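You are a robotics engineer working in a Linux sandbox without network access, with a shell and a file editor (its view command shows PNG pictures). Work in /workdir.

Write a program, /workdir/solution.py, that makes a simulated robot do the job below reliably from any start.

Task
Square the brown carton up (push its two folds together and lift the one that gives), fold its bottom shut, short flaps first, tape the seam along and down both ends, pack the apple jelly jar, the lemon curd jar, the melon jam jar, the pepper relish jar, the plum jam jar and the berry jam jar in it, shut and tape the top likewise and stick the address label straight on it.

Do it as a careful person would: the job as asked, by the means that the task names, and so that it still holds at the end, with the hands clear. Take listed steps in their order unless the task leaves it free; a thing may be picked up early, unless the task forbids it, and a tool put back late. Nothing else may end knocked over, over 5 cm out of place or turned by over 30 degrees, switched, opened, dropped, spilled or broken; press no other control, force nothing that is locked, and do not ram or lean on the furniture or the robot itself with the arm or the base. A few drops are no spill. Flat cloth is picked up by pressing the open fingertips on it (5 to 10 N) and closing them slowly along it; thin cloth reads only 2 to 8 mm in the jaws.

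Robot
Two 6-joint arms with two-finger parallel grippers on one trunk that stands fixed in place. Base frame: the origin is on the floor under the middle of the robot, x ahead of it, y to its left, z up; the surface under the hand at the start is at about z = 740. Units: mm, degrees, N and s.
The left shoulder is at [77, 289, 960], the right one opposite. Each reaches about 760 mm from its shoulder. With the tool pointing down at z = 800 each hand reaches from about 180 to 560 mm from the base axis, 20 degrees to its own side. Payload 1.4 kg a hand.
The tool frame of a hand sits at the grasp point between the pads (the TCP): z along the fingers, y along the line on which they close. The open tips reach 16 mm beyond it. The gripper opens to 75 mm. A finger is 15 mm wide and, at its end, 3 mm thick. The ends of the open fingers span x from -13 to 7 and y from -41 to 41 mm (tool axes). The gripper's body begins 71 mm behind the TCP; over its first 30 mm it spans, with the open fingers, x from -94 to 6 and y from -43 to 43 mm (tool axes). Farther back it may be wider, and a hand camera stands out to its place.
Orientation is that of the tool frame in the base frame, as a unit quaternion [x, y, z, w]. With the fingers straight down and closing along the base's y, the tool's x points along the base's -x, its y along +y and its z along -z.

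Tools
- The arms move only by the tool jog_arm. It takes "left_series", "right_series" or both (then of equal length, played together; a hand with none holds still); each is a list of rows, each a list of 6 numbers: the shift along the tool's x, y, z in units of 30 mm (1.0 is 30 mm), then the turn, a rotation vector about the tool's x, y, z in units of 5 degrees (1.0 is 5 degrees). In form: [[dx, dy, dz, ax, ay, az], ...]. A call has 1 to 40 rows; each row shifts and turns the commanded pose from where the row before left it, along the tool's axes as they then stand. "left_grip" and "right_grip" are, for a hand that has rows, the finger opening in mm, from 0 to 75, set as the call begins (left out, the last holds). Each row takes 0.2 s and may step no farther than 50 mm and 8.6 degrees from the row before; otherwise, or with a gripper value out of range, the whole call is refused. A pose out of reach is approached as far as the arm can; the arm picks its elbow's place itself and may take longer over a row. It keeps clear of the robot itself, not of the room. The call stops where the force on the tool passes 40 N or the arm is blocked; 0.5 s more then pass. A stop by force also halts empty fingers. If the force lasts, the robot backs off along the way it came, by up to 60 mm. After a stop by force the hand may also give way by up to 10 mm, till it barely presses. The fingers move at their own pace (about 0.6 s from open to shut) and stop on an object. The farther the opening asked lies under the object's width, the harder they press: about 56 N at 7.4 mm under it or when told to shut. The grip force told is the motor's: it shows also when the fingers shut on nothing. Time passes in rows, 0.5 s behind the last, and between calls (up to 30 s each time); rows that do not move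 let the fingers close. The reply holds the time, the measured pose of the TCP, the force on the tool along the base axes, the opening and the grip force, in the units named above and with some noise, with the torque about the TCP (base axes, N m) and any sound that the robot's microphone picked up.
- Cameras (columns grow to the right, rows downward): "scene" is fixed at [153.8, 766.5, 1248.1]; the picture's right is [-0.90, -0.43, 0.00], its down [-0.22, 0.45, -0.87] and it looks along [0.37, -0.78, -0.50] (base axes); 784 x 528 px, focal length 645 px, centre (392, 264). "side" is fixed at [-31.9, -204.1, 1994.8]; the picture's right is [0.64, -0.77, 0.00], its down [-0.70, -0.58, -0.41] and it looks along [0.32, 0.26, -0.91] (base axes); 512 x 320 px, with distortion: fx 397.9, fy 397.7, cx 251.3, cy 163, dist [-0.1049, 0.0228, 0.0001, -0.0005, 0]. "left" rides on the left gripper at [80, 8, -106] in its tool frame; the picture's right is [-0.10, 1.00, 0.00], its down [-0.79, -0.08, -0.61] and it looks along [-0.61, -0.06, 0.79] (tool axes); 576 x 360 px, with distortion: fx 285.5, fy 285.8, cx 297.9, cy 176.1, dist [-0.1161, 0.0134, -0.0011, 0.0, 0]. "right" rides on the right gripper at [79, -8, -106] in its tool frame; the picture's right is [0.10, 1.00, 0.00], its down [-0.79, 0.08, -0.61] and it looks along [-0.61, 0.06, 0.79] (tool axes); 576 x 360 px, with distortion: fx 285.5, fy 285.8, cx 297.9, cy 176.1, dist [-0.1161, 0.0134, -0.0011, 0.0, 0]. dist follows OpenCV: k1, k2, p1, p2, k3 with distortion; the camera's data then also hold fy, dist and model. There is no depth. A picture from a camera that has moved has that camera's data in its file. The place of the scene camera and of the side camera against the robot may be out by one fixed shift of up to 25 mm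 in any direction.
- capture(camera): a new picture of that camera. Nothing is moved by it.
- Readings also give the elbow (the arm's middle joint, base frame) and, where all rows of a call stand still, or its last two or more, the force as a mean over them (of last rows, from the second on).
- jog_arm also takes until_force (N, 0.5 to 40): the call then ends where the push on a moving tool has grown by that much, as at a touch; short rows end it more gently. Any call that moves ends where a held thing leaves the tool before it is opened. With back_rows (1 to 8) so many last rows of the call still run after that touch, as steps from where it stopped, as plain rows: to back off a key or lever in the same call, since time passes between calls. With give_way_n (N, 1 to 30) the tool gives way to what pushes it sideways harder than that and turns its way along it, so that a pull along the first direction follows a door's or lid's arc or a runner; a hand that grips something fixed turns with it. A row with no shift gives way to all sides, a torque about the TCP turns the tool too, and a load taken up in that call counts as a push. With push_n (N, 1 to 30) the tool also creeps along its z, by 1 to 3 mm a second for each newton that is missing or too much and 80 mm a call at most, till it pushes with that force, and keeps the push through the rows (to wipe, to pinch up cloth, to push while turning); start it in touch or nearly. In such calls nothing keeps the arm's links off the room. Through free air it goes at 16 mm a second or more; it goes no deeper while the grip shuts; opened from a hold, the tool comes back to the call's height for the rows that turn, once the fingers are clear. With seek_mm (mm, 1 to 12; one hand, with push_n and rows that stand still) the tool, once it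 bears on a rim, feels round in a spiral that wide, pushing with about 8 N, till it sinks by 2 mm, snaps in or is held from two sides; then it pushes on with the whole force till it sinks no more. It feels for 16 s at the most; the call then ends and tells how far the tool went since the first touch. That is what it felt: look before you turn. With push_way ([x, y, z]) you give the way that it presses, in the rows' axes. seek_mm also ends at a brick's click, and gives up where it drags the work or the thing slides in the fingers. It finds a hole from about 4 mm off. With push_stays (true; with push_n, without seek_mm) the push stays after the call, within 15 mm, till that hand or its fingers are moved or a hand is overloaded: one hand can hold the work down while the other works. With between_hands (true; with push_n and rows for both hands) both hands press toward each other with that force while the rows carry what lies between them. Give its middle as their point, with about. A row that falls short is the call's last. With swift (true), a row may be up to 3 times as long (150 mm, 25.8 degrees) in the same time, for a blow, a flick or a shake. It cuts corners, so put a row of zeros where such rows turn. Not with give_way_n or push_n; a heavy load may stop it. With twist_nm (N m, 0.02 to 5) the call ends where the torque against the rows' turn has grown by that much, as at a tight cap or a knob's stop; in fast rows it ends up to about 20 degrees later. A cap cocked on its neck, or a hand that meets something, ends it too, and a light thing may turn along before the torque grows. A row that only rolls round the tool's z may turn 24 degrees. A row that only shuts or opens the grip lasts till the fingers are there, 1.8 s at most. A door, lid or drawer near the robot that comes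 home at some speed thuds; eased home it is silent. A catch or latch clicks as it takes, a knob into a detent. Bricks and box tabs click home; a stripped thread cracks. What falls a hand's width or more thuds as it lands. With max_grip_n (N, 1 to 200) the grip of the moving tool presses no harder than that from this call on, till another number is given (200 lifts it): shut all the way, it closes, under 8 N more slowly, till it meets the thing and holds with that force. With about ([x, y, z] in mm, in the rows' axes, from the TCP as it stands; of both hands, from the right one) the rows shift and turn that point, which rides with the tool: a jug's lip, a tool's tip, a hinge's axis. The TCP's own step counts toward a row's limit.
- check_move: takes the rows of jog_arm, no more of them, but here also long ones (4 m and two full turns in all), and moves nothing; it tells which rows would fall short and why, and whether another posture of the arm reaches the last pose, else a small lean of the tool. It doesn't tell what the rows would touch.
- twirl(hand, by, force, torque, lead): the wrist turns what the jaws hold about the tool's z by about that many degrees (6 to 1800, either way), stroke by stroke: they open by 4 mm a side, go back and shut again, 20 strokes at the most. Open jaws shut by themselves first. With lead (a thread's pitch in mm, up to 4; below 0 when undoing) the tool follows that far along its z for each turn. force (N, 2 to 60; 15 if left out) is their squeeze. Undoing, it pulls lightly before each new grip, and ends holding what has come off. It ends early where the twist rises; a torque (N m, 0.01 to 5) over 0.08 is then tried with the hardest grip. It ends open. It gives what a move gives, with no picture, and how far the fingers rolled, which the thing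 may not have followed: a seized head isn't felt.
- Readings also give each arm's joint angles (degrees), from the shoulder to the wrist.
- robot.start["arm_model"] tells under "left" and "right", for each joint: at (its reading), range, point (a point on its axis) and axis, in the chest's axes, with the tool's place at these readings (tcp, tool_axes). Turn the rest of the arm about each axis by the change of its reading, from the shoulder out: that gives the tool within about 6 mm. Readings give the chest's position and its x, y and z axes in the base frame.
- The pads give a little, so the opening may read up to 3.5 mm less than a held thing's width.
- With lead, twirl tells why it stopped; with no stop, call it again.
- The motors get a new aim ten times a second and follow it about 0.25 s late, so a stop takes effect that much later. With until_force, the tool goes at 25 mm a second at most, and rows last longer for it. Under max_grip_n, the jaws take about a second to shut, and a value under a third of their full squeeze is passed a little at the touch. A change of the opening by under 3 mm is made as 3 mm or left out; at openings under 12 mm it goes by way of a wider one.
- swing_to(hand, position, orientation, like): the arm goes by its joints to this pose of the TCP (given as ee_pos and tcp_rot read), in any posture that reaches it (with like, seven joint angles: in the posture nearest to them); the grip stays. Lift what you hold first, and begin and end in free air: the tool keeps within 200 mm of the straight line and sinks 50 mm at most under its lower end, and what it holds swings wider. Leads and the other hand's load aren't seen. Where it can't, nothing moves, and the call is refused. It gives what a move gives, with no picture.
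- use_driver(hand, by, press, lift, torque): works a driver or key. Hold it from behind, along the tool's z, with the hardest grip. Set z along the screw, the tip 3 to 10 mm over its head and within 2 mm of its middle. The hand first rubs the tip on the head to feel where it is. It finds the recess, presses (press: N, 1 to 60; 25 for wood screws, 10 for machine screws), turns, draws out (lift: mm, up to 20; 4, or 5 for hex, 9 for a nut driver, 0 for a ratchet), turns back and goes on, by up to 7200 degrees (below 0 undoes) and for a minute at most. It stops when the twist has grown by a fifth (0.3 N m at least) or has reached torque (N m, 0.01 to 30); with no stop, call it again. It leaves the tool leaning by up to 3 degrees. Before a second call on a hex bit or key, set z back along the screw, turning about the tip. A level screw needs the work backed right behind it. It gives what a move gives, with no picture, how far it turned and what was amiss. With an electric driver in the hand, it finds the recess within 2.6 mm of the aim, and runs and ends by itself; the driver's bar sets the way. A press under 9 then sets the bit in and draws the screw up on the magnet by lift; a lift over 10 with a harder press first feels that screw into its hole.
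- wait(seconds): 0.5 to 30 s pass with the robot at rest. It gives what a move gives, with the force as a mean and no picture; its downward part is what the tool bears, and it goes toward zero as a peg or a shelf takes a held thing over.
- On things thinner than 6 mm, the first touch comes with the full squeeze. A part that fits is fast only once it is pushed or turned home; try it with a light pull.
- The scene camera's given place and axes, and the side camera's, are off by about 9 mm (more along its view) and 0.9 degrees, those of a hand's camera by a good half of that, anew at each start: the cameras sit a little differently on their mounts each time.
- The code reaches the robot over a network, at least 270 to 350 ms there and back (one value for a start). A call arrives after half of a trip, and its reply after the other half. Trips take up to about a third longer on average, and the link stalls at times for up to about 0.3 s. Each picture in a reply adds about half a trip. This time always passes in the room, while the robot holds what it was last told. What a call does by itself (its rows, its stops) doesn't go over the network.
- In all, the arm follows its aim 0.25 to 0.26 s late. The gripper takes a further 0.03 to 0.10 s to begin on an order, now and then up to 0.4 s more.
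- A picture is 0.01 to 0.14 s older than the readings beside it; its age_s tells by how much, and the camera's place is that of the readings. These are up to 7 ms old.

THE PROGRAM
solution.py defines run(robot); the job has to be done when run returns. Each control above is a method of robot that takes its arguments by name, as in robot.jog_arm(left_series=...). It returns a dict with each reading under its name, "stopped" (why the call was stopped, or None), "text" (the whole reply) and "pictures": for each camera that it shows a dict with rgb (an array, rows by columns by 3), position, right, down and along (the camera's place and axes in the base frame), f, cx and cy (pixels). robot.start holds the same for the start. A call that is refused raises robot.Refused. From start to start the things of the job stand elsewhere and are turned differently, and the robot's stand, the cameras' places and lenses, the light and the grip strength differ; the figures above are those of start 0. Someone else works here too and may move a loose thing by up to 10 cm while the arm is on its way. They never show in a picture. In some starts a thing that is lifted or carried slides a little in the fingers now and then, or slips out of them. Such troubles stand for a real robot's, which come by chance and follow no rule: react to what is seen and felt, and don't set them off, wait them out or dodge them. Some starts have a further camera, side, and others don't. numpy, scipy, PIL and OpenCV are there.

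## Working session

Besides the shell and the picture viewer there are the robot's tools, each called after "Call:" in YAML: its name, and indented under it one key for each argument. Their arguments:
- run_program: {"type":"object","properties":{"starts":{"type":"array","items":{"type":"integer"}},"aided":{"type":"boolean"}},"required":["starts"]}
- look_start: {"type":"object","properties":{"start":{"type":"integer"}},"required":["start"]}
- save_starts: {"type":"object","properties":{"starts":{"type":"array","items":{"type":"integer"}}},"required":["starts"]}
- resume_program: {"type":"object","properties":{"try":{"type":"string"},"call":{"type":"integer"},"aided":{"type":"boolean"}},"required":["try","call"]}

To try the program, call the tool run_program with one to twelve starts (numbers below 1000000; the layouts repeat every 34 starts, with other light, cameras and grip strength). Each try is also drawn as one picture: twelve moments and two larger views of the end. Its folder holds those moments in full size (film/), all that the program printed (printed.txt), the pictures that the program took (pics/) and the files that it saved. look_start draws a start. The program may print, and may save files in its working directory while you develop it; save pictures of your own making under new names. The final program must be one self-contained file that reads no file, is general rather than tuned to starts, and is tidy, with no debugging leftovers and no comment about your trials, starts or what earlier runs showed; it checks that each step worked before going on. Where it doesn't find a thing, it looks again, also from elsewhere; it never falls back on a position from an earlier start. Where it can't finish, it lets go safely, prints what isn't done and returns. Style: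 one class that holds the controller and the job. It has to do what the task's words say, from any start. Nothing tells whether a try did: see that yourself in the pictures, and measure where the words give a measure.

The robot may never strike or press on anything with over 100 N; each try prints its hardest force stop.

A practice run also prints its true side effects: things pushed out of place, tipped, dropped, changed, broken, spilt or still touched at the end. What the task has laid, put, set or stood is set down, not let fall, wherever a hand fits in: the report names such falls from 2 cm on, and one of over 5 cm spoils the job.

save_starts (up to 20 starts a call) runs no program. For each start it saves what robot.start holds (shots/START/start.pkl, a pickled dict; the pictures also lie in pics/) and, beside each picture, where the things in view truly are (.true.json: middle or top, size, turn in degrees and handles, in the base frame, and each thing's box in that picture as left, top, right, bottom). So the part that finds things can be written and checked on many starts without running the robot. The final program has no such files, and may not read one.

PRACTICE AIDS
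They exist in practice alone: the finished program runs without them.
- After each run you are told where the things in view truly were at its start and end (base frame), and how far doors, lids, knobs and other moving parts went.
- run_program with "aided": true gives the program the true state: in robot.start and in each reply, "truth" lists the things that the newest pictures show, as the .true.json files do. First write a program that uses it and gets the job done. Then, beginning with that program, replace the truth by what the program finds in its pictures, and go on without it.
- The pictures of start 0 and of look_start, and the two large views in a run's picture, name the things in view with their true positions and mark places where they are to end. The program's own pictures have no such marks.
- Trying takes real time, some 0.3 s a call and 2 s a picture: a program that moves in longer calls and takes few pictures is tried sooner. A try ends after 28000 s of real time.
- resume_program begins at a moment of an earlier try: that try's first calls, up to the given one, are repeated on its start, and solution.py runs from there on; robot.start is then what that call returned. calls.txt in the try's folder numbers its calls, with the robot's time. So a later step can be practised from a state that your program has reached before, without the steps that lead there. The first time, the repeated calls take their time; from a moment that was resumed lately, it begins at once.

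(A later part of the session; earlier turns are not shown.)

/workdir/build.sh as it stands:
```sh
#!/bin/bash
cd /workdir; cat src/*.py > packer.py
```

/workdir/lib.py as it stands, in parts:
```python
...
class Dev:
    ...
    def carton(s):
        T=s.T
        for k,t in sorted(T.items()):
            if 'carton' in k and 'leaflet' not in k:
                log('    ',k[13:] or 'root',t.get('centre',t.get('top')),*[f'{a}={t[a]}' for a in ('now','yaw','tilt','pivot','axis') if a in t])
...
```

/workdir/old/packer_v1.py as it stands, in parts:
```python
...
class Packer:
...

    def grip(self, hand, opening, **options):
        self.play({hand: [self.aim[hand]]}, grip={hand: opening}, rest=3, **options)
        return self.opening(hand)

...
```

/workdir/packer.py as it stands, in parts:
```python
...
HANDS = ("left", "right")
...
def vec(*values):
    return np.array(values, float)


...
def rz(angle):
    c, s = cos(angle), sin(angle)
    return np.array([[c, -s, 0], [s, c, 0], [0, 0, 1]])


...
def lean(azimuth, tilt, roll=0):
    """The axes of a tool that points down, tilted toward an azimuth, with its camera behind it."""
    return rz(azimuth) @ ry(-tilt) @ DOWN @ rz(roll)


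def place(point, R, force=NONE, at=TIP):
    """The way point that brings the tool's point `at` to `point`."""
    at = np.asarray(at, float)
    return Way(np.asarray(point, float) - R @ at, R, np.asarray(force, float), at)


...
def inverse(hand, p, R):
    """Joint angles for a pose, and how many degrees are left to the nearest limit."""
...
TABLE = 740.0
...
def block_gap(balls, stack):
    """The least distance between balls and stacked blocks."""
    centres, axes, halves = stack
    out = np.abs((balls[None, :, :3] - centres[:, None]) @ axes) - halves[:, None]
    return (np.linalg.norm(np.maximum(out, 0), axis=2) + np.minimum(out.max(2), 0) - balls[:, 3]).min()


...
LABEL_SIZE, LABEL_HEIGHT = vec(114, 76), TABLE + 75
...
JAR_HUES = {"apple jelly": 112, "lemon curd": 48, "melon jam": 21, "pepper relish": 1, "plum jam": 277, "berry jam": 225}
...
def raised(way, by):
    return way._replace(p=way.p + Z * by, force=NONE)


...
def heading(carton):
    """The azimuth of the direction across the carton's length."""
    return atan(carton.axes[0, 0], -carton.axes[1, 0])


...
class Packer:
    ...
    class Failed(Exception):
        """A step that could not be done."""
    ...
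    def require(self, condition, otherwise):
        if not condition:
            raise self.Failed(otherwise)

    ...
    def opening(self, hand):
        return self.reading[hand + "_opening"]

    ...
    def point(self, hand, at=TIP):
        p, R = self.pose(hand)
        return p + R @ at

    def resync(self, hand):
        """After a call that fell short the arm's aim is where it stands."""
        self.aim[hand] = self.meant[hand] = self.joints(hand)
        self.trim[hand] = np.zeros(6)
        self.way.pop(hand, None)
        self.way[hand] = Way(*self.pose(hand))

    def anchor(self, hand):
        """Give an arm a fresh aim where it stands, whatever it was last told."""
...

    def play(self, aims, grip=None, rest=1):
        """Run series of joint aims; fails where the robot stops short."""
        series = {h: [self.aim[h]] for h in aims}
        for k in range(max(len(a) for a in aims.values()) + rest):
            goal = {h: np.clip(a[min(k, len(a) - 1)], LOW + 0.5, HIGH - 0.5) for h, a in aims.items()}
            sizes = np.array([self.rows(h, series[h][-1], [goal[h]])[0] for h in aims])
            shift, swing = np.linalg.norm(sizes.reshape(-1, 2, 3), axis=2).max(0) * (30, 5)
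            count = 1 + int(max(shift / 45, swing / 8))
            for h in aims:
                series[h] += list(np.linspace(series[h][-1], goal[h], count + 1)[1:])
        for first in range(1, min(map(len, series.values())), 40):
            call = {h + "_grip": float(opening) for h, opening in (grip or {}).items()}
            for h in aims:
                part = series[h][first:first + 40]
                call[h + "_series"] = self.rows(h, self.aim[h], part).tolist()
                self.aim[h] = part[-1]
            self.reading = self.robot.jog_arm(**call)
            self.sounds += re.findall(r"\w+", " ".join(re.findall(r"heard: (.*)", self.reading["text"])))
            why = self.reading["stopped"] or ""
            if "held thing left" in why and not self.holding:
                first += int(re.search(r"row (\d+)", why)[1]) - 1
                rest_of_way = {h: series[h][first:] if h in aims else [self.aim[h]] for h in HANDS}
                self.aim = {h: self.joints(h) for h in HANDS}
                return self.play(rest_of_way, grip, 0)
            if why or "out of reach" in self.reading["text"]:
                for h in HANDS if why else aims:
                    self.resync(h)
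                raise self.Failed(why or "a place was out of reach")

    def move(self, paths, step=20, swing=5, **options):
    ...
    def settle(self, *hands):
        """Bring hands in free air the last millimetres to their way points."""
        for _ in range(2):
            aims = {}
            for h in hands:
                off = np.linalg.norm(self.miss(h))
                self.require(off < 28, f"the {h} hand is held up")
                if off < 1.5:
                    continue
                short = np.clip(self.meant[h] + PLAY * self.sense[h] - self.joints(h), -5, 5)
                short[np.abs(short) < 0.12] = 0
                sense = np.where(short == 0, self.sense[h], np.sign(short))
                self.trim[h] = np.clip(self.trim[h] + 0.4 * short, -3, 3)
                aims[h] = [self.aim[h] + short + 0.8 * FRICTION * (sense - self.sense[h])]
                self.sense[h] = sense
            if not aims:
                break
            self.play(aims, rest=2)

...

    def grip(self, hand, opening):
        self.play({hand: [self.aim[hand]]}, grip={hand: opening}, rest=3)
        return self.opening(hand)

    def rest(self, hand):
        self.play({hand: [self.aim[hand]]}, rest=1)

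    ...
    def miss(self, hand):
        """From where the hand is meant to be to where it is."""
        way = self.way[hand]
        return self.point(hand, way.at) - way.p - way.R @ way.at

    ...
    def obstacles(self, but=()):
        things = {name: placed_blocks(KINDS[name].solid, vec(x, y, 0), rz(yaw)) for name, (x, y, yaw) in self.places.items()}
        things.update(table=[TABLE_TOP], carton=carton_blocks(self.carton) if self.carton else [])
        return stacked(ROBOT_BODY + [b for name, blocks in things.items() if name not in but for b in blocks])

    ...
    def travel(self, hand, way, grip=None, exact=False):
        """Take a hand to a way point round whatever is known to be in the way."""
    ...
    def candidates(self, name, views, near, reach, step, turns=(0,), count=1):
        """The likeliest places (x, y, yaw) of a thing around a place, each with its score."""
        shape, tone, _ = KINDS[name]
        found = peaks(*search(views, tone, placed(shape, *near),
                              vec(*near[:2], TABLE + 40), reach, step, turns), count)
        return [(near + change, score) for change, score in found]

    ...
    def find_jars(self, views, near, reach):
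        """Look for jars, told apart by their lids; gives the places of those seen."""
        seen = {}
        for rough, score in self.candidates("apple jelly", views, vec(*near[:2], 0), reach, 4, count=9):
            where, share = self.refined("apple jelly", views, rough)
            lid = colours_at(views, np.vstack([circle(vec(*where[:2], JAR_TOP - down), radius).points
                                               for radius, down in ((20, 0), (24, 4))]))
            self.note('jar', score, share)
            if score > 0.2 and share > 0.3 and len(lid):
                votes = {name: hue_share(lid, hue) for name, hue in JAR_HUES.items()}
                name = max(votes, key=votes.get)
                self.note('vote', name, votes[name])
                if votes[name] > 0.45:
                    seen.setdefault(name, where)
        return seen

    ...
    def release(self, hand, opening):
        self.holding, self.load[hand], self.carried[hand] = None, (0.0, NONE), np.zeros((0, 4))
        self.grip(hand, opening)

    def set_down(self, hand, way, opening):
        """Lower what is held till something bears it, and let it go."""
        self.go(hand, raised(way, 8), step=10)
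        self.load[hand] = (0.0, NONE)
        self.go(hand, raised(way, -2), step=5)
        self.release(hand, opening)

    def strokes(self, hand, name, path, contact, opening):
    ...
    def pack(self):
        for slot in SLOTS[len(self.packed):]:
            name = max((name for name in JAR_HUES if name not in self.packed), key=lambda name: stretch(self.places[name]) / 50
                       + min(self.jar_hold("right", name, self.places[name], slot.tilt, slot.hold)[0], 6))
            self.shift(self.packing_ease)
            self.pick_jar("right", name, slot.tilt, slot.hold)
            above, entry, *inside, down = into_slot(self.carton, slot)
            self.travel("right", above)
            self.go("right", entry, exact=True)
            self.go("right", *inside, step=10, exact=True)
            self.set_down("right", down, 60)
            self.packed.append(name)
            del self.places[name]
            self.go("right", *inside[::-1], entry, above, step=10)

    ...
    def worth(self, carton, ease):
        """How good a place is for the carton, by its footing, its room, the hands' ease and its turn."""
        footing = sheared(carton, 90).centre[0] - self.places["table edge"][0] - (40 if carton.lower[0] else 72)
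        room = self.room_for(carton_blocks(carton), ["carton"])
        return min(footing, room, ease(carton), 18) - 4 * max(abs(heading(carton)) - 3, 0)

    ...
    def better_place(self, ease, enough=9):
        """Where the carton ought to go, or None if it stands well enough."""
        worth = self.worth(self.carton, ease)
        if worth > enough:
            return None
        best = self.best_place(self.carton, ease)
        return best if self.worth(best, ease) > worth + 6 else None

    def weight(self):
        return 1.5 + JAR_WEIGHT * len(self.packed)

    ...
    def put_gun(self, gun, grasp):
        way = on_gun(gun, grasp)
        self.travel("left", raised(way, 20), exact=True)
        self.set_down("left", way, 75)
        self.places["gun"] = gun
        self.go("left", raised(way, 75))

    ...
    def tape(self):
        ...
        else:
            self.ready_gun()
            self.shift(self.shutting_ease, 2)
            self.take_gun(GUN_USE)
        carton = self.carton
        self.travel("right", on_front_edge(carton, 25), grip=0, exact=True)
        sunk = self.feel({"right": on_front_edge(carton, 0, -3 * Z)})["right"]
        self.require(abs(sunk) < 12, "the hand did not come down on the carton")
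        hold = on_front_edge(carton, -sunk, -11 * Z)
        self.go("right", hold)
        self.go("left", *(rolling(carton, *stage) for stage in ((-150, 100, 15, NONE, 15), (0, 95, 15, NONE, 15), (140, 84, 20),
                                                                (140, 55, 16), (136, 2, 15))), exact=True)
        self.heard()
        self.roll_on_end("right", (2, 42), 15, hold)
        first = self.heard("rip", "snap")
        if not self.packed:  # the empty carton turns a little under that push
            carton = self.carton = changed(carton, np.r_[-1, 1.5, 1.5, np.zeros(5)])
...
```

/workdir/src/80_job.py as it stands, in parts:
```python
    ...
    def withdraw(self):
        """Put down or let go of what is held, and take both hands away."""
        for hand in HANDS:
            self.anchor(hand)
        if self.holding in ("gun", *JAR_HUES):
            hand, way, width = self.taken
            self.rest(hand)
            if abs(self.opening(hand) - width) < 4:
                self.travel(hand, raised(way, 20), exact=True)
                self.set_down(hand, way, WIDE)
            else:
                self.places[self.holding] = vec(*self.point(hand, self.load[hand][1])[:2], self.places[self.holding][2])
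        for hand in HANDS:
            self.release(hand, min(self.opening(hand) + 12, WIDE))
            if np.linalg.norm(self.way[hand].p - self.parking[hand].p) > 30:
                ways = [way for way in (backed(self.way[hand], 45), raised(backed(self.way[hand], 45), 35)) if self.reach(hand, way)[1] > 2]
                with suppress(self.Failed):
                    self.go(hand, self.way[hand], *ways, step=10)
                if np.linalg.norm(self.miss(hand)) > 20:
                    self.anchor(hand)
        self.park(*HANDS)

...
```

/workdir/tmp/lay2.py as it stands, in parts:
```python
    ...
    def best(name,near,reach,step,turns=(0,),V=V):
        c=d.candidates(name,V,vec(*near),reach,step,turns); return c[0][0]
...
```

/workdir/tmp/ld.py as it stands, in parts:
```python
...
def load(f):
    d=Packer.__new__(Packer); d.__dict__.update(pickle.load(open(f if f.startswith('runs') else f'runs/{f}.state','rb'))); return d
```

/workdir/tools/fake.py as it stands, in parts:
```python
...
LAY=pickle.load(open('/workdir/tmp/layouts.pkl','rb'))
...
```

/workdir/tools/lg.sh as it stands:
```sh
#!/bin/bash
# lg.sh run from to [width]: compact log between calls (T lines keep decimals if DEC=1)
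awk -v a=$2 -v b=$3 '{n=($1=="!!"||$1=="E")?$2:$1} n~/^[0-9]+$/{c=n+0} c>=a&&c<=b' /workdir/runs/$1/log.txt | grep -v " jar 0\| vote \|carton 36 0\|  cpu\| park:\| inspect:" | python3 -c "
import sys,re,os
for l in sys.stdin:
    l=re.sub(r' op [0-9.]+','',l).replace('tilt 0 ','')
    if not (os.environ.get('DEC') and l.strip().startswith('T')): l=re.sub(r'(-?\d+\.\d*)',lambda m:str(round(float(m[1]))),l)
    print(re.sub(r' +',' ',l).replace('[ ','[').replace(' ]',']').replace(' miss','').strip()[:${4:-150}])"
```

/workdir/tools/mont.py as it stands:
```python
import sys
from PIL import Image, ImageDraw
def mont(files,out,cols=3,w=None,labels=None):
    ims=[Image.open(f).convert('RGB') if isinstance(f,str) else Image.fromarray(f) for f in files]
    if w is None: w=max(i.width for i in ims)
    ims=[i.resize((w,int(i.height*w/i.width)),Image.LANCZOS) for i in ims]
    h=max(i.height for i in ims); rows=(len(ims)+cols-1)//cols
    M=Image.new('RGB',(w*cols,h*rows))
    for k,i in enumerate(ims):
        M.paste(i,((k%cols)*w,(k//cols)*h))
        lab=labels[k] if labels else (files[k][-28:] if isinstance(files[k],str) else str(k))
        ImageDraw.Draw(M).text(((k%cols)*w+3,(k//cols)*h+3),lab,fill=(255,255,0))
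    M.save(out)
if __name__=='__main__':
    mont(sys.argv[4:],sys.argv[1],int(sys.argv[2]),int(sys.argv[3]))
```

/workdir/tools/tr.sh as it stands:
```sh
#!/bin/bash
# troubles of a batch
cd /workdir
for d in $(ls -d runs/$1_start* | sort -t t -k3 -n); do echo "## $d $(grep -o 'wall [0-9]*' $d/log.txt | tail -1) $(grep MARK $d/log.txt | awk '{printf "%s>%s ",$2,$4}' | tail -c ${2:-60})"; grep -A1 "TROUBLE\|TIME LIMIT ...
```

```bash
cd /workdir; grep -n "WIDE\b" src/[123]*.py | head -3; grep -n "TIP =" src/*.py; tools/lg.sh 122_start26 285 300 150; cat tools/sub.py; sed -n 1,200p tools/fake.py
```

```text
src/10_geometry.py:36:WIDE = 75  # the widest opening
src/10_geometry.py:37:TIP = np.array([-3.0, 0, 16])
285 gun 1 1
285 locate gun 24 True [539 383 6] moved [1 -1 -1] err [3 2 -1]
286 take_gun:1965 l [484 360 754] [2 0 2]
287 take_gun:1965 l [483 360 752] [1 0 0]
288 take:1524 l [482 360 752] [1 0 0]
288 take left gun 22 [-1 0 -1]
289 take_gun:1968 l [481 360 767] [-1 0 -5]
290 put_gun:1972 l [519 438 806] [40 3 34]
290 TROUBLE lay the tape gun ready the left hand is held up
at ['ready_gun:2003', 'move_gun:1984', 'put_gun:1972', 'travel:1218', 'settle:1105', 'require:984']
T trouble [373 -103 866] yaw 3 corner 53 bb=1 fb=0 rb=0 rt=0
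294 withdraw:2204 l [520 438 808] [2 0 3]
295 withdraw:2206 l [522 351 797] [40 -9 25]
295 TROUBLE lay the tape gun ready the left hand is held up
at ['withdraw:2206', 'travel:1218', 'settle:1105', 'require:984']
T trouble [373 -103 866] yaw 3 corner 53 bb=1 fb=0 rb=0 rt=0
299 withdraw:2204 l [524 348 798] [2 -2 1]
300 withdraw:2206 l [522 349 797] [40 -11 25]
300 TROUBLE lay the tape gun ready the left hand is held up
at ['withdraw:2206', 'travel:1218', 'settle:1105', 'require:984']
T trouble [373 -103 866] yaw 3 corner 53 bb=1 fb=0 rb=0 rt=0
import glob
def _p(p): return p if p.startswith('/') else ('/workdir/'+p if '.' in p else glob.glob(f'/workdir/src/{p}*')[0])
def sub(p,*pairs):
    p=_p(p); s=open(p).read()
    if pairs and isinstance(pairs[0],str): pairs=list(zip(pairs[::2],pairs[1::2]))
    for a,b in pairs:
        assert a in s,(p,a); assert s.count(a)==1,('many',p,a); s=s.replace(a,b)
    open(p,'w').write(s)
def cut(p,a,b,new):
    "replace from the start of a up to the start of b (None: end of file)"
    p=_p(p); s=open(p).read(); i=s.index(a); j=s.index(b,i+1) if b else len(s); open(p,'w').write(s[:i]+new+s[j:])
"""Offline check of the planners: perfect robot, places known."""
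import sys,pickle,time,traceback; sys.path.insert(0,'/workdir')
from packer import *
np.set_printoptions(precision=0,suppress=True,linewidth=200)
LAY=pickle.load(open('/workdir/tmp/layouts.pkl','rb'))
class Rb:
    class Refused(Exception): pass
    def __init__(s,st): s.start=st
class Fake(Packer):
    def __init__(s,n,verbose=False):
        s.q={}; s.op={h:75. for h in HANDS}; s.n=n; s.verbose=verbose
        st=pickle.load(open(f'/workdir/shots/{n}/start.pkl','rb')); super().__init__(Rb(st))
        s.rowsum=0; s.calls=0; s.pics=0; s.worst={}
    def joints(s,h):
        return s.q[h] if h in s.q else super().joints(h)
    def pose(s,h): return s.way[h][:2] if h in s.way else super().pose(h)
    def opening(s,h): return s.op[h]
    def low(s,k,v):
        if v<s.worst.get(k,(1e9,))[0]: s.worst[k]=(v,[f.name+':'+str(f.lineno) for f in traceback.extract_stack()[::-1] if f.filename.endswith('packer.py') and f.name not in('move','go','play','aims_along','feel')][:2])
    def aims_along(s,h,ways):
        s.pend=getattr(s,'pend',{}); s.pend[h]=list(ways); return super().aims_along(h,ways)
    def play(s,aims,grip=None,rest=1):
        s.calls+=1; s.rowsum+=max(map(len,aims.values()))+rest; pend=getattr(s,'pend',{}); s.pend={}
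        for h,o in (grip or {}).items(): s.op[h]=o
        for h in aims: s.q[h]=s.meant[h]
        n=max([len(w) for w in pend.values()]+[0])
        for k in range(0,n,2):
            W={h:(pend[h][min(k,len(pend[h])-1)] if h in pend else s.way[h]) for h in HANDS}; A={}
            for h in HANDS:
                q,m=inverse(h,*W[h][:2]); A[h]=arm_balls(h,q,s.balls(h))
                if h in pend:
                    s.low('reach',m)
                    s.low('body',block_gap(A[h][:-3],stacked(ROBOT_BODY)))
                    for name,(x,y,yaw) in s.places.items():
                        if name in(s.holding,'flat','stuck label','table edge',getattr(s,'target',None)): continue
                        s.low(name if name not in JAR_HUES else 'jar',block_gap(A[h][:-3],stacked(placed_blocks(KINDS[name].solid,vec(x,y,0),rz(yaw)))))
            s.low('arms',gap(A['left'],A['right']))
    def settle(s,*h): s.calls+=1; s.rowsum+=3
    def look(s,*c): s.pics+=len(c); return []
    def locate(s,name,views,reach): s.target=name; return True
    def heard(s,*k): return ['rip']*5
    def fitted(s,views,guess,reach): return guess,1.
    def take(s,hand,name,widths,weight=0,centre=NONE,balls=()):
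        width=max(0.3,min(np.mean(widths),widths[0]+5 if widths[0]>5 else 2.6))
        s.op[hand]=width; s.holding,s.load[hand],s.carried[hand]=name,(weight,centre),np.reshape(balls,(-1,4)); s.taken=hand,s.way[hand],width
    def feel(s,ways,tries=2):
        s.move({h:[w] for h,w in ways.items()},step=5); return dict.fromkeys(ways,0.)
    def survey(s):
        s.choose_parking(s.view_of("scene",s.robot.start["pictures"]["scene"])); s.park(*HANDS)
        s.places={k:v.copy() for k,v in LAY[s.n].items()}
def check(n,verbose=False,upto=None):
    d=Fake(n,verbose); out=[]; t0=time.process_time()
    for text,step in d.steps()[:upto]:
        d.worst={}; t=time.process_time(); c=d.calls
        try: step()
        except d.Failed as e:
            out.append(f'   FAILED {text}: {e} '+str([f.name+':'+str(f.lineno) for f in traceback.extract_tb(e.__traceback__)][1:])); break
        finally:
            bad={k:(round(v),w) for k,(v,w) in d.worst.items() if v<{'reach':2,'arms':-3,'body':3}.get(k,3)}
            if bad or verbose: out.append(f'   {text}: cpu {time.process_time()-t:.0f} calls {d.calls-c} {bad} '+(f'carton {d.carton.centre}' if d.carton and verbose else ''))
    print(n,f'cpu {time.process_time()-t0:.0f} calls {d.calls} rows {d.rowsum} pics {d.pics}',*out,sep='\n',flush=True)
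    return d
if __name__=='__main__':
    a=[x for x in sys.argv[1:] if x!='-v']; upto=None
    if a and a[0].startswith('u'): upto=int(a.pop(0)[1:])
    for n in map(int,a): check(n,'-v' in sys.argv,upto)
```

```bash
cd /workdir; tools/tr.sh 122; tools/lg.sh 122_start21 218 232 170; echo ...; tools/lg.sh 122_start21 470 520 150 | grep -v " travel\| slide:" | head -60
```

```text
## runs/122_start4 wall 3020 526 13>706 14>732 15>752 16>791 17>812 18>851 19>876 20>887 
 894 stick the label on stopped in row 1 (right hand): the force on the tool passed its limit at 40 N (the readings are from after the stop); the commanded pose is now the measured one	 at [
 913 stick the label on the right hand missed the address label	 at [stick_label:2150, take:1525, require:984]
 929 stick the label on the right hand missed the address label	 at [stick_label:2150, take:1525, require:984]
 942 stick the label on the right hand missed the address label	 at [stick_label:2150, take:1525, require:984]
## runs/122_start5 wall 3443  15>749 16>789 17>814 18>940 19>965 20>1003 21>1040 22>1044 
 143 move the jars aside stopped in row 14 (right hand): the held thing left the tool; the commanded pose is now the measured one	 at [clear_table:1642, travel:1215, play:1085]
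 827 tape the top a place was out of reach	 at [tape:2068, roll_on_end:2032, press:2028, move:1097, play:1085]
 872 tape the top a place was out of reach	 at [tape:2068, roll_on_end:2032, press:2028, move:1097, play:1085]
 983 make room for the label a place was out of reach	 at [make_room_for_label:2141, shift:1728, slide:1581, move:1097, play:1085]
## runs/122_start12 wall 1726 30 4>268 5>288 6>314 7>337 8>377 9>398 10>468 11>483 12>501 
 245 stand the carton up a place was out of reach	 at [stand_up:1854, release:1531, grip:1124, play:1085]
 559 pack the jars a place was out of reach	 at [pack:1660, set_down:1538, release:1531, grip:1124, play:1085]
 605 pack the jars cannot find the apple jelly	 at [pack:1655, pick_jar:1594, approach:1487, seek:1479]
 632 pack the jars cannot find the apple jelly	 at [pack:1655, pick_jar:1594, approach:1487, seek:1479]
 659 pack the jars cannot find the apple jelly	 at [pack:1655, pick_jar:1594, approach:1487, seek:1479]
## runs/122_start17 wall 271 1>77 
 162 move the jars aside stopped in row 1 (right hand): the force on the tool passed its limit at 40 N (the readings are from after the stop); the commanded pose is now the measured one	 at 
 184 move the jars aside the right hand cannot reach its place	 at [clear_table:1641, pick_jar:1594, approach:1485, travel:1204, require:984]
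 243 move the jars aside the left hand missed the melon jam	 at [clear_table:1641, pick_jar:1599, take:1525, require:984]
 287 move the jars aside the melon jam does not stay in its place	 at [clear_table:1641, pick_jar:1594, approach:1492]
## runs/122_start21 wall 3059 395 10>461 11>573 12>589 13>782 14>806 15>827 16>868 17>885 
 227 square the carton up stopped in row 4 (right hand): the force on the tool passed its limit at 40 N (the readings are from after the stop); the commanded pose is now the measured one	 at
 517 tip the carton over the carton does not go to its place	 at [tip_over:2122, quarter_turn:2107, shift:1730]
 602 pack the jars cannot make out how the carton stands	 at [pack:1654, shift:1714, track:1517]
 894 tape the top a place was out of reach	 at [tape:2064, go:1119, move:1097, play:1085]
 930 tape the top a place was out of reach	 at [tape:2064, go:1119, move:1097, play:1085]
 969 tape the top a place was out of reach	 at [tape:2064, go:1119, move:1097, play:1085]
 1007 tape the top a place was out of reach	 at [tape:2064, go:1119, move:1097, play:1085]
## runs/122_start26 wall 776 1>78 2>206 3>254 4>276 
 176 move the jars aside the right hands fingers did not get about the melon jam	 at [clear_table:1641, pick_jar:1599, take:1523, require:984]
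 290 lay the tape gun ready the left hand is held up	 at [ready_gun:2003, move_gun:1984, put_gun:1972, travel:1218, settle:1105, require:984]
 295 lay the tape gun ready the left hand is held up	 at [withdraw:2206, travel:1218, settle:1105, require:984]
 300 lay the tape gun ready the left hand is held up	 at [withdraw:2206, travel:1218, settle:1105, require:984]
 305 lay the tape gun ready the left hand is held up	 at [withdraw:2206, travel:1218, settle:1105, require:984]
221 flat 1 1
221 locate flat 36 True [417 153 -18] moved [7 8 2] err [-2 0 0]
222 square_up:1788 l [466 344 797] [4 4 3]
223 square_up:1788 r [340 -30 794] [-2 -5 -4]
224 square_up:1789 l [464 341 758] [2 3 2] r [341 -28 756] [-2 -5 -5]
225 square_up:1790 l [461 337 754] [-1 -2 -2] r [346 -22 760] [3 1 0]
226 square_up:1790 l [460 337 757] [-2 -2 1] r [338 -27 756] [-5 -4 -5]
!! 227 stopped in row 4 (right hand): the force on the tool passed its limit at 40 N (the readings are from after the stop); th []
227 TROUBLE square the carton up stopped in row 4 (right hand): the force on the tool passed its limit at 40 N (the readings are from after the stop); the commanded pose 
at ['square_up:1791', 'feel:1147', 'move:1097', 'play:1085']
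T trouble [418 154 748] yaw -18 tilt 1 corner 2 bb=0 fb=0 lb=0 lt=0
231 release:1531 l [466 336 747] [-2 -5 2]
232 withdraw:2215 l [459 358 816] [-3 -3 -4]
...
472 feel {'left': -4, 'right': -5}
E 481 track [391 -39 866] yaw 3 corner 86 [90 90 92 90]
T track [392 -40 866] yaw 2 corner 87 bb=90 fb=90 lb=90 rb=90
487 feel {'left': -3, 'right': -5}
E 496 track [392 -39 866] yaw 3 corner 86 [90 90 92 90]
T track [392 -39 866] yaw 2 corner 87 bb=90 fb=90 lb=90 rb=90
500 feel {'left': -3, 'right': -5}
E 509 track [391 -40 866] yaw 3 corner 86 [90 90 92 90]
T track [392 -39 866] yaw 3 corner 87 bb=90 fb=90 lb=90 rb=90
513 feel {'left': -3, 'right': -5}
517 TROUBLE tip the carton over the carton does not go to its place
at ['tip_over:2122', 'quarter_turn:2107', 'shift:1730']
T trouble [392 -39 866] yaw 3 corner 87 bb=90 fb=90 lb=90 rb=90
```

```bash
cd /workdir; tools/lg.sh 122_start21 461 572 150 | cut -c1-140 | head -120
```

```text
E 466 track [389 -40 866] yaw 2 corner 85 [90 90 92 90]
T track [390 -40 866] yaw 2 corner 87 bb=90 fb=90 lb=90 rb=90
467 slide:1569 r [389 -118 967] [-1 1 2]
468 slide:1569 l [388 35 968] [0 -6 3]
469 slide:1570 l [389 39 967] [0 -2 2] r [391 -118 965] [0 1 0]
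470 slide:1570 l [387 40 966] [-1 -1 2]
471 slide:1571 l [390 44 923] [2 4 3] r [390 -126 925] [0 -6 5]
472 slide:1571 l [388 44 924] [-1 4 0] r [387 -126 925] [-3 -6 1]
472 feel {'left': -4, 'right': -5}
473 slide:1577 l [380 44 924] [-6 4 0] r [379 -125 925] [-5 -5 0]
474 slide:1581 l [386 44 923] [-4 6 0] r [385 -124 925] [-3 -8 0]
475 slide:1581 l [386 43 923] [-4 8 0] r [384 -124 925] [-3 -10 0]
476 slide:1582 l [394 35 970] [3 0 -3] r [389 -118 976] [2 -5 1]
E 481 track [391 -39 866] yaw 3 corner 86 [90 90 92 90]
T track [392 -40 866] yaw 2 corner 87 bb=90 fb=90 lb=90 rb=90
482 slide:1569 r [392 -118 965] [0 2 0]
483 slide:1569 l [389 37 966] [-1 -3 2]
484 slide:1570 l [390 39 966] [0 -2 1] r [392 -120 966] [-1 0 1]
485 slide:1570 l [390 40 966] [0 -1 1]
486 slide:1571 l [392 46 923] [1 5 3] r [392 -124 924] [-1 -5 4]
487 slide:1571 l [389 46 923] [-1 5 1] r [389 -124 925] [-3 -5 1]
487 feel {'left': -3, 'right': -5}
488 slide:1577 l [380 46 924] [-6 6 0] r [380 -125 925] [-4 -5 0]
489 slide:1581 l [386 44 923] [-4 9 0] r [385 -124 925] [-2 -8 0]
490 slide:1581 l [387 43 923] [-3 10 0] r [384 -124 926] [-2 -10 0]
491 slide:1582 l [393 36 969] [3 3 -4] r [388 -118 976] [1 -4 0]
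E 496 track [392 -39 866] yaw 3 corner 86 [90 90 92 90]
T track [392 -39 866] yaw 2 corner 87 bb=90 fb=90 lb=90 rb=90
497 slide:1569 r [392 -119 965] [0 1 0]
498 slide:1569 l [390 40 966] [0 0 1]
499 slide:1571 l [390 44 923] [-1 3 3] r [390 -125 924] [-2 -5 4]
500 slide:1571 l [387 44 923] [-3 3 1] r [388 -125 925] [-5 -6 1]
500 feel {'left': -3, 'right': -5}
501 slide:1577 l [379 44 923] [-7 4 0] r [379 -125 925] [-5 -5 0]
502 slide:1581 l [386 44 923] [-5 7 0] r [385 -125 925] [-2 -8 0]
503 slide:1581 l [385 43 923] [-6 9 0] r [384 -123 926] [-2 -10 0]
504 slide:1582 l [393 36 970] [2 1 -4] r [388 -117 976] [1 -4 1]
E 509 track [391 -40 866] yaw 3 corner 86 [90 90 92 90]
T track [392 -39 866] yaw 3 corner 87 bb=90 fb=90 lb=90 rb=90
510 slide:1569 r [391 -118 965] [-1 2 0]
511 slide:1569 l [390 40 966] [0 0 1]
512 slide:1571 l [388 44 923] [-2 3 3] r [390 -125 925] [-2 -5 5]
513 slide:1571 l [386 44 923] [-4 4 1] r [388 -125 925] [-4 -5 0]
513 feel {'left': -3, 'right': -5}
514 slide:1577 l [378 44 923] [-8 4 0] r [379 -125 925] [-5 -5 0]
515 slide:1581 l [385 44 923] [-6 7 0] r [385 -124 925] [-2 -8 0]
516 slide:1581 l [386 43 923] [-7 9 0] r [385 -124 925] [-1 -10 0]
517 slide:1582 l [395 36 971] [2 1 -3] r [387 -118 976] [1 -5 0]
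517 TROUBLE tip the carton over the carton does not go to its place
at ['tip_over:2122', 'quarter_turn:2107', 'shift:1730']
T trouble [392 -39 866] yaw 3 corner 87 bb=90 fb=90 lb=90 rb=90
521 release:1531 l [393 37 971] [-2 1 0]
522 withdraw:2215 l [390 58 1046] [-1 2 0]
523 release:1531 r [385 -120 977] [-1 -2 1]
524 withdraw:2215 r [366 -112 1050] [0 -1 0]
== 10 tip the carton over
E 531 track [392 -37 866] yaw 3 corner 86 [90 90 87 90]
T track [392 -40 866] yaw 3 corner 87 bb=90 fb=90 lb=90 rb=90 rt=1
532 slide:1569 r [392 -116 962] [-1 1 -4]
533 slide:1569 l [389 43 964] [-2 1 -1]
534 slide:1570 l [393 40 967] [2 -2 2] r [393 -118 965] [0 0 0]
535 slide:1570 l [389 43 963] [-2 0 -2]
536 slide:1571 l [389 48 923] [-2 5 3] r [393 -123 924] [0 -6 4]
537 slide:1571 l [386 48 923] [-5 6 0] r [390 -124 925] [-3 -7 1]
537 feel {'left': -3, 'right': -5}
538 slide:1577 l [377 49 923] [-9 9 0] r [380 -124 925] [-3 -4 0]
539 slide:1581 l [386 47 923] [-7 13 0] r [386 -122 925] [0 -5 0]
540 slide:1581 l [386 44 923] [-8 14 0] r [385 -122 926] [1 -7 0]
541 slide:1582 l [395 33 970] [2 4 -3] r [387 -120 977] [3 -4 1]
E 546 track [392 -40 866] yaw 2 corner 86 [90 90 87 90]
T track [392 -39 866] yaw 2 corner 87 bb=90 fb=90 lb=90 rb=90
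547 slide:1569 r [392 -120 966] [0 0 0]
548 slide:1569 l [388 42 963] [-3 1 -2]
549 slide:1570 l [390 39 966] [0 -1 1] r [393 -120 965] [1 0 0]
550 slide:1570 l [392 40 965] [1 -1 0]
551 slide:1571 l [392 47 922] [1 7 2] r [393 -125 924] [0 -5 4]
552 slide:1571 l [389 47 923] [-1 7 1] r [390 -125 925] [-2 -6 1]
552 feel {'left': -3, 'right': -5}
553 slide:1577 l [380 48 923] [-6 8 0] r [380 -125 925] [-4 -5 0]
554 slide:1581 l [386 46 923] [-3 12 0] r [386 -124 925] [-1 -8 0]
555 slide:1581 l [386 44 923] [-3 14 0] r [384 -124 925] [-1 -10 0]
556 slide:1582 l [394 34 973] [5 4 0] r [387 -119 976] [1 -6 0]
E 561 track [392 -39 866] yaw 2 corner 86 [90 90 87 90]
T track [392 -39 866] yaw 2 corner 87 bb=89 fb=90 lb=90 rb=90
563 quarter_turn:2114 l [364 89 850] [-7 4 -16]
565 quarter_turn:2114 r [379 -167 862] [-3 -2 -5]
566 quarter_turn:2115 l [369 84 853] [-2 0 -13] r [385 -164 868] [4 0 2]
567 quarter_turn:2115 l [363 85 852] [-8 0 -14] r [377 -163 864] [-5 2 -2]
568 quarter_turn:2116 l [366 70 853] [-6 0 -14] r [373 -147 868] [-8 3 1]
570 quarter_turn:2117 l [404 106 845] [4 -4 14] r [413 -107 861] [13 3 30]
571 quarter_turn:2119 l [409 126 832] [9 1 1] r [401 -124 835] [1 1 4]
T end [411 2 866] yaw 2 tilt 29 corner 87 lb=90 lt=0 rb=90 rt=1
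MARK 11 call 573 t 1506
== 11 set the carton upright
```

```bash
cd /workdir; cp -r src tmp/src_122; python - <<'E'
import sys; sys.path.insert(0,'tools'); from sub import *
sub('40','''    def play(self, aims, grip=None, rest=1):
        """Run series of joint aims; fails where the robot stops short."""''','''    def play(self, aims, grip=None, rest=1, **options):
        """Run series of joint aims; fails where the robot stops or stays well short."""''',
'self.robot.jog_arm(**call)','self.robot.jog_arm(**call, **options)',
'''            if why or "out of reach" in self.reading["text"]:
                for h in HANDS if why else aims:
                    self.resync(h)
                raise self.Failed(why or "a place was out of reach")
''','''            if why:
                for h in HANDS:
                    self.resync(h)
                raise self.Failed(why)
            for distance, angle in re.findall(r"short by (\\S+) mm and (\\S+) degrees", self.reading["text"]):
                self.require(float(distance) < 22 and float(angle) < 7, "a place was out of reach")
''',
'''    def grip(self, hand, opening):
        self.play({hand: [self.aim[hand]]}, grip={hand: opening}, rest=3)
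''','''    def grip(self, hand, opening, **options):
        self.play({hand: [self.aim[hand]]}, grip={hand: opening}, rest=3, **options)
''')
sub('60','''        self.grip(hand, opening)

    def set_down(self, hand, way, opening):
        """Lower what is held till something bears it, and let it go."""
        self.go(hand, raised(way, 8), step=10)
        self.load[hand] = (0.0, NONE)
        self.go(hand, raised(way, -2), step=5)
        self.release(hand, opening)
''','''        self.grip(hand, opening, max_grip_n=200)

    def set_down(self, hand, way):
        """Lower what is held till something bears it, and no longer press on it."""
        self.go(hand, raised(way, 8), step=10)
        self.load[hand] = (0.0, NONE)
        self.go(hand, raised(way, -2), step=5)
        if self.miss(hand)[2] > 5:
            self.go(hand, raised(self.way[hand], self.miss(hand)[2] - 3))

    def bring_down(self, hand, way):
        """Carry what is held to a place on the table. If it has swung down in the fingers, a looser grip lets it swing back."""
        self.travel(hand, raised(way, 20))
        if self.miss(hand)[2] > 12:
            self.grip(hand, 0, max_grip_n=5)
            self.rest(hand)
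        self.settle(hand)
        self.set_down(hand, way)
''',
'''            self.set_down(hand, way, WIDE)
            self.places[name] = vec(*(way.p + way.R @ way.at)[:2], 0)
''','''            self.set_down(hand, way)
            self.places[name] = vec(*(way.p + way.R @ way.at)[:2], 0)
            self.release(hand, 64)
''',
'''            self.set_down("right", down, 60)
            self.packed.append(name)
            del self.places[name]
''','''            self.set_down("right", down)
            self.packed.append(name)
            del self.places[name]
            self.release("right", 60)
''')
sub('70','''        self.travel("left", raised(way, 20), exact=True)
        self.set_down("left", way, 75)
        self.places["gun"] = gun
''','''        self.bring_down("left", way)
        self.places["gun"] = gun
        self.release("left", WIDE)
''','-11 * Z)','(self.weight() / 5 - 11.3) * Z)')
sub('80','''            if abs(self.opening(hand) - width) < 4:
                self.travel(hand, raised(way, 20), exact=True)
                self.set_down(hand, way, WIDE)
            else:
                self.places[self.holding] = vec(*self.point(hand, self.load[hand][1])[:2], self.places[self.holding][2])
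''','''            if abs(self.opening(hand) - width) < 4:
                with suppress(*[self.Failed] * last_chance):
                    self.bring_down(hand, way)
                self.anchor(hand)
            self.places[self.holding] = vec(*self.point(hand, self.load[hand][1])[:2], self.places[self.holding][2])
''')
E
sed -n '/def withdraw/,$p' src/80_job.py; tools/lg.sh 122_start26 165 180 150;  tools/lg.sh 122_start12 232 250 150
```

```text
    def withdraw(self):
        """Put down or let go of what is held, and take both hands away."""
        for hand in HANDS:
            self.anchor(hand)
        if self.holding in ("gun", *JAR_HUES):
            hand, way, width = self.taken
            self.rest(hand)
            if abs(self.opening(hand) - width) < 4:
                with suppress(*[self.Failed] * last_chance):
                    self.bring_down(hand, way)
                self.anchor(hand)
            self.places[self.holding] = vec(*self.point(hand, self.load[hand][1])[:2], self.places[self.holding][2])
        for hand in HANDS:
            self.release(hand, min(self.opening(hand) + 12, WIDE))
            if np.linalg.norm(self.way[hand].p - self.parking[hand].p) > 30:
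                ways = [way for way in (backed(self.way[hand], 45), raised(backed(self.way[hand], 45), 35)) if self.reach(hand, way)[1] > 2]
                with suppress(self.Failed):
                    self.go(hand, self.way[hand], *ways, step=10)
                if np.linalg.norm(self.miss(hand)) > 20:
                    self.anchor(hand)
        self.park(*HANDS)

    def work(self):
        """Do the steps in turn, each with a few tries; tell what is left if one cannot be done."""
        steps, troubles = self.steps(), []
        while steps and len(troubles) < 4:
            try:
                if troubles:
                    self.withdraw()
                steps[0][1]()
                steps, troubles = steps[1:], []
            except (self.Failed, self.robot.Refused) as trouble:
                self.note("TROUBLE", steps[0][0], trouble)
                troubles.append(trouble)
        if steps:
            print(f"Stopped: {troubles[-1]}. Not done: " + "; ".join(text for text, _ in steps) + ".")
            with suppress(self.Failed, self.robot.Refused):
                self.withdraw()


def run(robot):
    Packer(robot).work()
165 locate berry jam 24 True [329 -494 0] moved [-1 0 0] err [0 0 0]
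167 approach:1485 r [641 -25 843] [0 3 2]
168 approach:1485 r [642 -25 843] [0 3 2]
169 approach:1485 r [642 -27 843] [1 1 2]
170 locate melon jam 24 True [668 -15 0] moved [0 -2 0] err [-2 -3 0]
171 pick_jar:1596 r [658 -26 806] [1 -4 4]
172 pick_jar:1596 r [660 -23 808] [4 -1 5]
173 pick_jar:1596 r [657 -23 799] [0 -1 -4]
174 pick_jar:1597 r [669 -16 777] [1 -1 2]
175 pick_jar:1597 r [664 -14 768] [-4 1 -7]
176 pick_jar:1597 r [663 -16 763] [-5 0 -12]
176 take right melon jam 75 [-5 0 -12]
176 TROUBLE move the jars aside the right hand's fingers did not get about the melon jam
at ['clear_table:1641', 'pick_jar:1599', 'take:1523', 'require:984']
T trouble [509 76 747] yaw -19 tilt 1 corner 2 bt=0 ft=0 lt=0
180 release:1531 l [354 351 1052] [-3 0 -1]
E 235 track [427 20 797] yaw -7 corner 45 [0 3 3 1]
T track [427 20 798] yaw -7 corner 45 bb=0 bt=0 lb=0 rb=0
237 stand_up:1848 r [290 -7 864] [-2 -3 -4]
238 stand_up:1848 r [293 -2 869] [1 2 1]
239 stand_up:1848 r [292 -6 866] [0 -2 -2]
240 stand_up:1849 r [321 13 855] [0 3 3]
241 stand_up:1850 r [320 11 872] [0 1 -2]
242 take:1524 r [323 11 880] [3 1 6]
242 take right carton 3 [3 1 6]
243 stand_up:1852 r [417 -114 992] [11 2 9]
244 stand_up:1853 r [422 -114 982] [16 2 16]
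!! 245 ["right hand out of reach, approached as far as the arm can: row 1 (row 1: the arm can't take that pose from this posture; short by 0 mm and 4 
245 TROUBLE stand the carton up a place was out of reach
at ['stand_up:1854', 'release:1531', 'grip:1124', 'play:1085']
T trouble [399 -82 868] yaw -6 tilt 3 corner 32 bb=-3 fb=0 lb=0 rb=0
249 release:1531 l [361 353 1062] [-2 0 1]
250 release:1531 r [428 -111 976] [3 0 -1]
```

```bash
cd /workdir; python - <<'E'
import sys; sys.path.insert(0,'tools'); from sub import *
cut('80','    def withdraw(self):','        for hand in HANDS:\n            self.release','''    def put_back(self):
        """After a trouble, take a jar or the gun back to where it was; if it has slipped out, note where."""
        for hand in HANDS:
            self.anchor(hand)
        if self.holding in ("gun", *JAR_HUES):
            hand, way, width = self.taken
            self.rest(hand)
            if abs(self.opening(hand) - width) < 4:
                self.bring_down(hand, way)
            else:
                self.places[self.holding] = vec(*self.point(hand, self.load[hand][1])[:2], self.places[self.holding][2])

    def withdraw(self):
        """Let go and take both hands away."""
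''')
sub('80','''                if troubles:
                    self.withdraw()
''','''                if troubles:
                    self.put_back()
                    self.withdraw()
''','''            with suppress(self.Failed, self.robot.Refused):
                self.withdraw()
''','''            for wind_up in (self.put_back, self.withdraw):
                with suppress(self.Failed, self.robot.Refused):
                    wind_up()
''')
sub('40','''        for _ in range(2):
            aims = {}
''','''        for near_enough in (2, 2.5, 7):
            aims = {}
''','if off < 1.5:','if off < near_enough:')
sub('62','''        return best if self.worth(best, ease) > worth + 6 else None''','''        apart = np.linalg.norm(best.centre - self.carton.centre) + 2 * abs(heading(best) - heading(self.carton))
        return best if self.worth(best, ease) > worth + 6 and apart > 13 else None''')
sub('50','''        seen = {}
        for rough, score in self.candidates("apple jelly"''','''        seen, others = {}, self.obstacles(["table", "clutter", "flat", "carton", "gun", *JAR_HUES])
        for rough, score in self.candidates("apple jelly"''',
'''if score > 0.2 and share > 0.3 and len(lid):''','''if score > 0.2 and share > 0.3 and len(lid) and block_gap(vec([*where[:2], TABLE + 20, 3]), others) > 0:''')
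sub('/workdir/tools/fake.py','def play(s,aims,grip=None,rest=1):','def play(s,aims,grip=None,rest=1,**k):')
E
./build.sh; cat > tmp/lab.py <<'E'
import sys,pickle; sys.path.insert(0,'/workdir'); sys.path.insert(0,'/workdir/tools')
from fake import *
for n in range(34):
    L=LAY[n]['label']; edge=vec(*L[:2],LABEL_HEIGHT)-rz(L[2])@X*57
    out=[]
    for tilt in (57,65,72,78,84):
        m=[inverse('right',*place(edge+rz(L[2])@vec(f,0,u),lean(L[2],tilt,90))[:2])[1] for f,u in ((-28,5),(22,5),(-15,25),(-45,55))]
        out.append(np.round(m).astype(int))
    print(n,np.round(L),*out)
E
python tmp/lab.py; grep -n "LOW\b.*=\|HIGH\b.*=" src/*.py; grep -n "def lean" -A6 src/*.py
```

```text
0 [ 550. -160.    0.] [16 18 17 15] [18 20 19 17] [-1  9  7 13] [-15  -4  -7  -5] [-28 -16 -21 -21]
1 [ 557. -164.    7.] [24 25 24 22] [16 25 24 17] [-2  9  6 10] [-16  -4  -8  -7] [-28 -15 -21 -22]
2 [ 600. -117.    4.] [18 19 18 17] [20 21 20 19] [12 21 18 21] [-1  9  5  7] [-13  -2  -7  -7]
3 [664. -91.   4.] [18 19 18 17] [20 21 20 19] [22 23 22 22] [13 22 18 19] [ 2 12  7  7]
4 [ 606. -119.    1.] [15 17 16 14] [18 19 18 17] [14 21 20 20] [ 1 10  7  9] [-11  -1  -5  -5]
5 [662. -61.  -3.] [ 8 11  9  7] [12 14 13 11] [16 17 16 15] [20 21 20 19] [ 8 16 13 13]
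6 [ 662. -253.   -3.] [25 25 25 25] [25 26 25 25] [17 26 23 24] [ 5 15 11 11] [-6  4  0 -1]
7 [ 582. -158.   11.] [28 28 28 28] [21 28 28 23] [ 4 14 12 15] [-9  2 -2 -1] [-21  -9 -14 -15]
8 [ 755. -114.   -4.] [15 16 15 14] [17 18 18 17] [20 21 20 20] [23 23 23 22] [20 26 24 23]
9 [733. -96.   2.] [18 19 19 18] [20 21 20 20] [22 23 22 22] [24 24 24 24] [15 25 20 18]
10 [ 600. -181.   13.] [33 32 32 33] [24 31 31 28] [ 8 18 15 18] [-5  6  2  3] [-16  -5 -10 -11]
11 [ 591. -245.    0.] [27 27 27 26] [19 27 27 22] [ 2 13 10 13] [-11   1  -4  -2] [-23 -10 -16 -17]
12 [ 588. -220.    0.] [24 24 24 24] [19 25 25 21] [ 3 13 10 14] [-11   1  -4  -2] [-23 -11 -16 -17]
13 [ 637. -102.   26.] [38 37 37 38] [36 35 36 36] [22 30 28 29] [10 19 16 16] [-1  9  5  4]
14 [ 666. -154.   18.] [35 34 35 36] [34 33 34 34] [23 32 29 30] [12 21 17 17] [ 1 11  6  5]
15 [ 674. -254.   14.] [40 39 40 41] [38 37 37 38] [25 33 30 32] [13 22 18 19] [ 2 11  7  7]
16 [ 627. -169.    1.] [21 21 21 20] [22 23 22 22] [13 22 19 22] [ 1 11  7  8] [-11   0  -5  -5]
17 [ 666. -114.   -3.] [13 15 13 12] [16 17 16 15] [19 20 19 18] [14 23 19 20] [ 3 12  8  8]
18 [ 717. -204.  -10.] [15 16 15 14] [17 19 18 17] [20 21 20 20] [19 23 23 22] [ 8 18 13 12]
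19 [ 665. -152.    0.] [19 20 19 19] [21 22 21 20] [21 23 23 22] [10 19 15 16] [-1  8  4  3]
20 [ 601. -248.    6.] [33 32 32 31] [22 31 29 25] [ 6 16 13 16] [-7  4  0  1] [-19  -7 -12 -13]
21 [542. -65.   4.] [ 9 12 10  8] [13 15 13 12] [10 17 17 15] [-4  4  2  5] [-17  -8 -11 -10]
22 [ 600. -160.    0.] [18 19 18 17] [20 21 20 19] [ 9 18 16 19] [-4  6  3  4] [-16  -5 -10 -10]
23 [ 646. -161.    1.] [20 21 21 20] [22 23 22 21] [17 24 23 23] [ 5 15 11 12] [-6  4  0 -1]
24 [ 700. -110.    0.] [17 18 17 16] [19 20 19 18] [21 22 21 21] [19 24 23 23] [ 9 18 13 12]
25 [ 643. -217.   -2.] [22 23 23 22] [23 24 24 23] [14 23 20 22] [ 2 12  8  9] [-9  1 -3 -4]
26 [ 661. -192.  -17.] [5 8 6 4] [ 9 12 10  8] [14 16 14 13] [15 19 18 17] [ 3 10  7  8]
27 [ 646. -159.    3.] [22 23 22 22] [23 24 23 23] [17 25 23 24] [ 5 15 11 11] [-6  4 -1 -1]
28 [ 593. -167.    4.] [22 23 23 22] [22 24 24 23] [ 6 16 13 16] [-7  4  0  1] [-19  -7 -12 -13]
29 [639. -79.   5.] [17 18 17 16] [19 20 19 19] [21 22 22 21] [10 19 15 16] [-1  8  4  3]
30 [ 649. -175.   -1.] [20 21 20 19] [21 22 21 21] [17 24 23 23] [ 5 15 11 12] [-6  4  0 -1]
31 [ 643. -215.    2.] [26 26 26 26] [26 27 26 26] [14 23 20 22] [ 2 12  8  9] [-9  1 -3 -4]
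32 [ 510. -253.   20.] [21 30 23 20] [17 25 19 14] [ 0  7  8 11] [-16  -7  -9  -3] [-31 -20 -24 -23]
33 [ 576. -157.  -13.] [1 6 3 0] [6 9 7 4] [11 14 12  9] [ 3  9  8 13] [-12  -4  -7  -4]
src/10_geometry.py:21:LOW = np.array([-148.0, -88, 2, -88, 2, -118])
src/10_geometry.py:22:HIGH = np.array([173.0, 118, 175, 88, 178, 118])
src/10_geometry.py:105:def lean(azimuth, tilt, roll=0):
src/10_geometry.py-106-    """The axes of a tool that points down, tilted toward an azimuth, with its camera behind it."""
src/10_geometry.py-107-    return rz(azimuth) @ ry(-tilt) @ DOWN @ rz(roll)
src/10_geometry.py-108-
src/10_geometry.py-109-
src/10_geometry.py-110-def place(point, R, force=NONE, at=TIP):
src/10_geometry.py-111-    """The way point that brings the tool's point `at` to `point`."""
```

```bash
cd /workdir; cat tools/pic.py | head -30; ls runs/122_start5/pics | tail -12; ls runs/122_start4/pics | tail -22; ls runs/076*/pics | tail; python - <<'E'
import json,glob
for f in glob.glob('/workdir/shots/5/pics/*scene*.true.json'):
    T=json.load(open(f)); T=T if isinstance(T,list) else T.get('things',T)
    for t in T:
        if 'label' in t['name'] or 'feed' in t['name']: print(t)
E
```

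```text
"""pic.py width cols run_start:call[,call] ... -> tmp/m.png (the capture at or just before these calls)"""
import sys,glob,os; sys.path.insert(0,'/workdir/tools')
from mont import mont
def pics(run):
    calls=[int(l.split()[0].rstrip(':.')) for l in open(f'/workdir/runs/{run}/calls.txt') if 'capture' in l]
    files=sorted((f for f in glob.glob(f'/workdir/runs/{run}/pics/*.png') if not os.path.basename(f).startswith('000_')),key=lambda f:int(os.path.basename(f).split('_')[0]))
    return dict(zip(calls[len(calls)-len(files):],files))
if __name__=='__main__':
    F=[];L=[]
    for a in sys.argv[3:]:
        run,cs=a.split(':'); P=pics(run)
        for c in map(int,cs.split(',')):
            k=max(k for k in P if k<=c); F.append(P[k]); L.append(f'{run} {k}')
    mont(F,'/workdir/tmp/m.png',int(sys.argv[2]),int(sys.argv[1]),L)
942_right.json
942_right.png
943_scene.json
943_scene.png
947_left.json
947_left.png
987_scene.json
987_scene.png
991_left.json
991_left.png
996_left.json
996_left.png
936_scene.json
936_scene.png
937_scene.json
937_scene.png
941_right.json
941_right.png
946_scene.json
946_scene.png
957_right.json
957_right.png
959_right.json
959_right.png
965_scene.json
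965_scene.png
975_right.json
975_right.png
981_scene.json
981_scene.png
990_right.json
990_right.png
994_scene.json
994_scene.png
626_scene.json
626_scene.png
628_right.json
628_right.png
629_scene.json
629_scene.png
631_right.json
631_right.png
632_scene.json
632_scene.png
{'name': 'address label', 'centre': [662.0, -61.0, 815.0], 'size': [76.0, 114.0, 0.0], 'yaw': -93.0, 'tilt': 0, 'foot_top_z': [814.0, 816.0], 'box': [305, 217, 381, 238]}
```

```bash
cd /workdir; python tools/pic.py 576 2 122_start5:1008 122_start4:890,895,914
```

```text
(no output)
```

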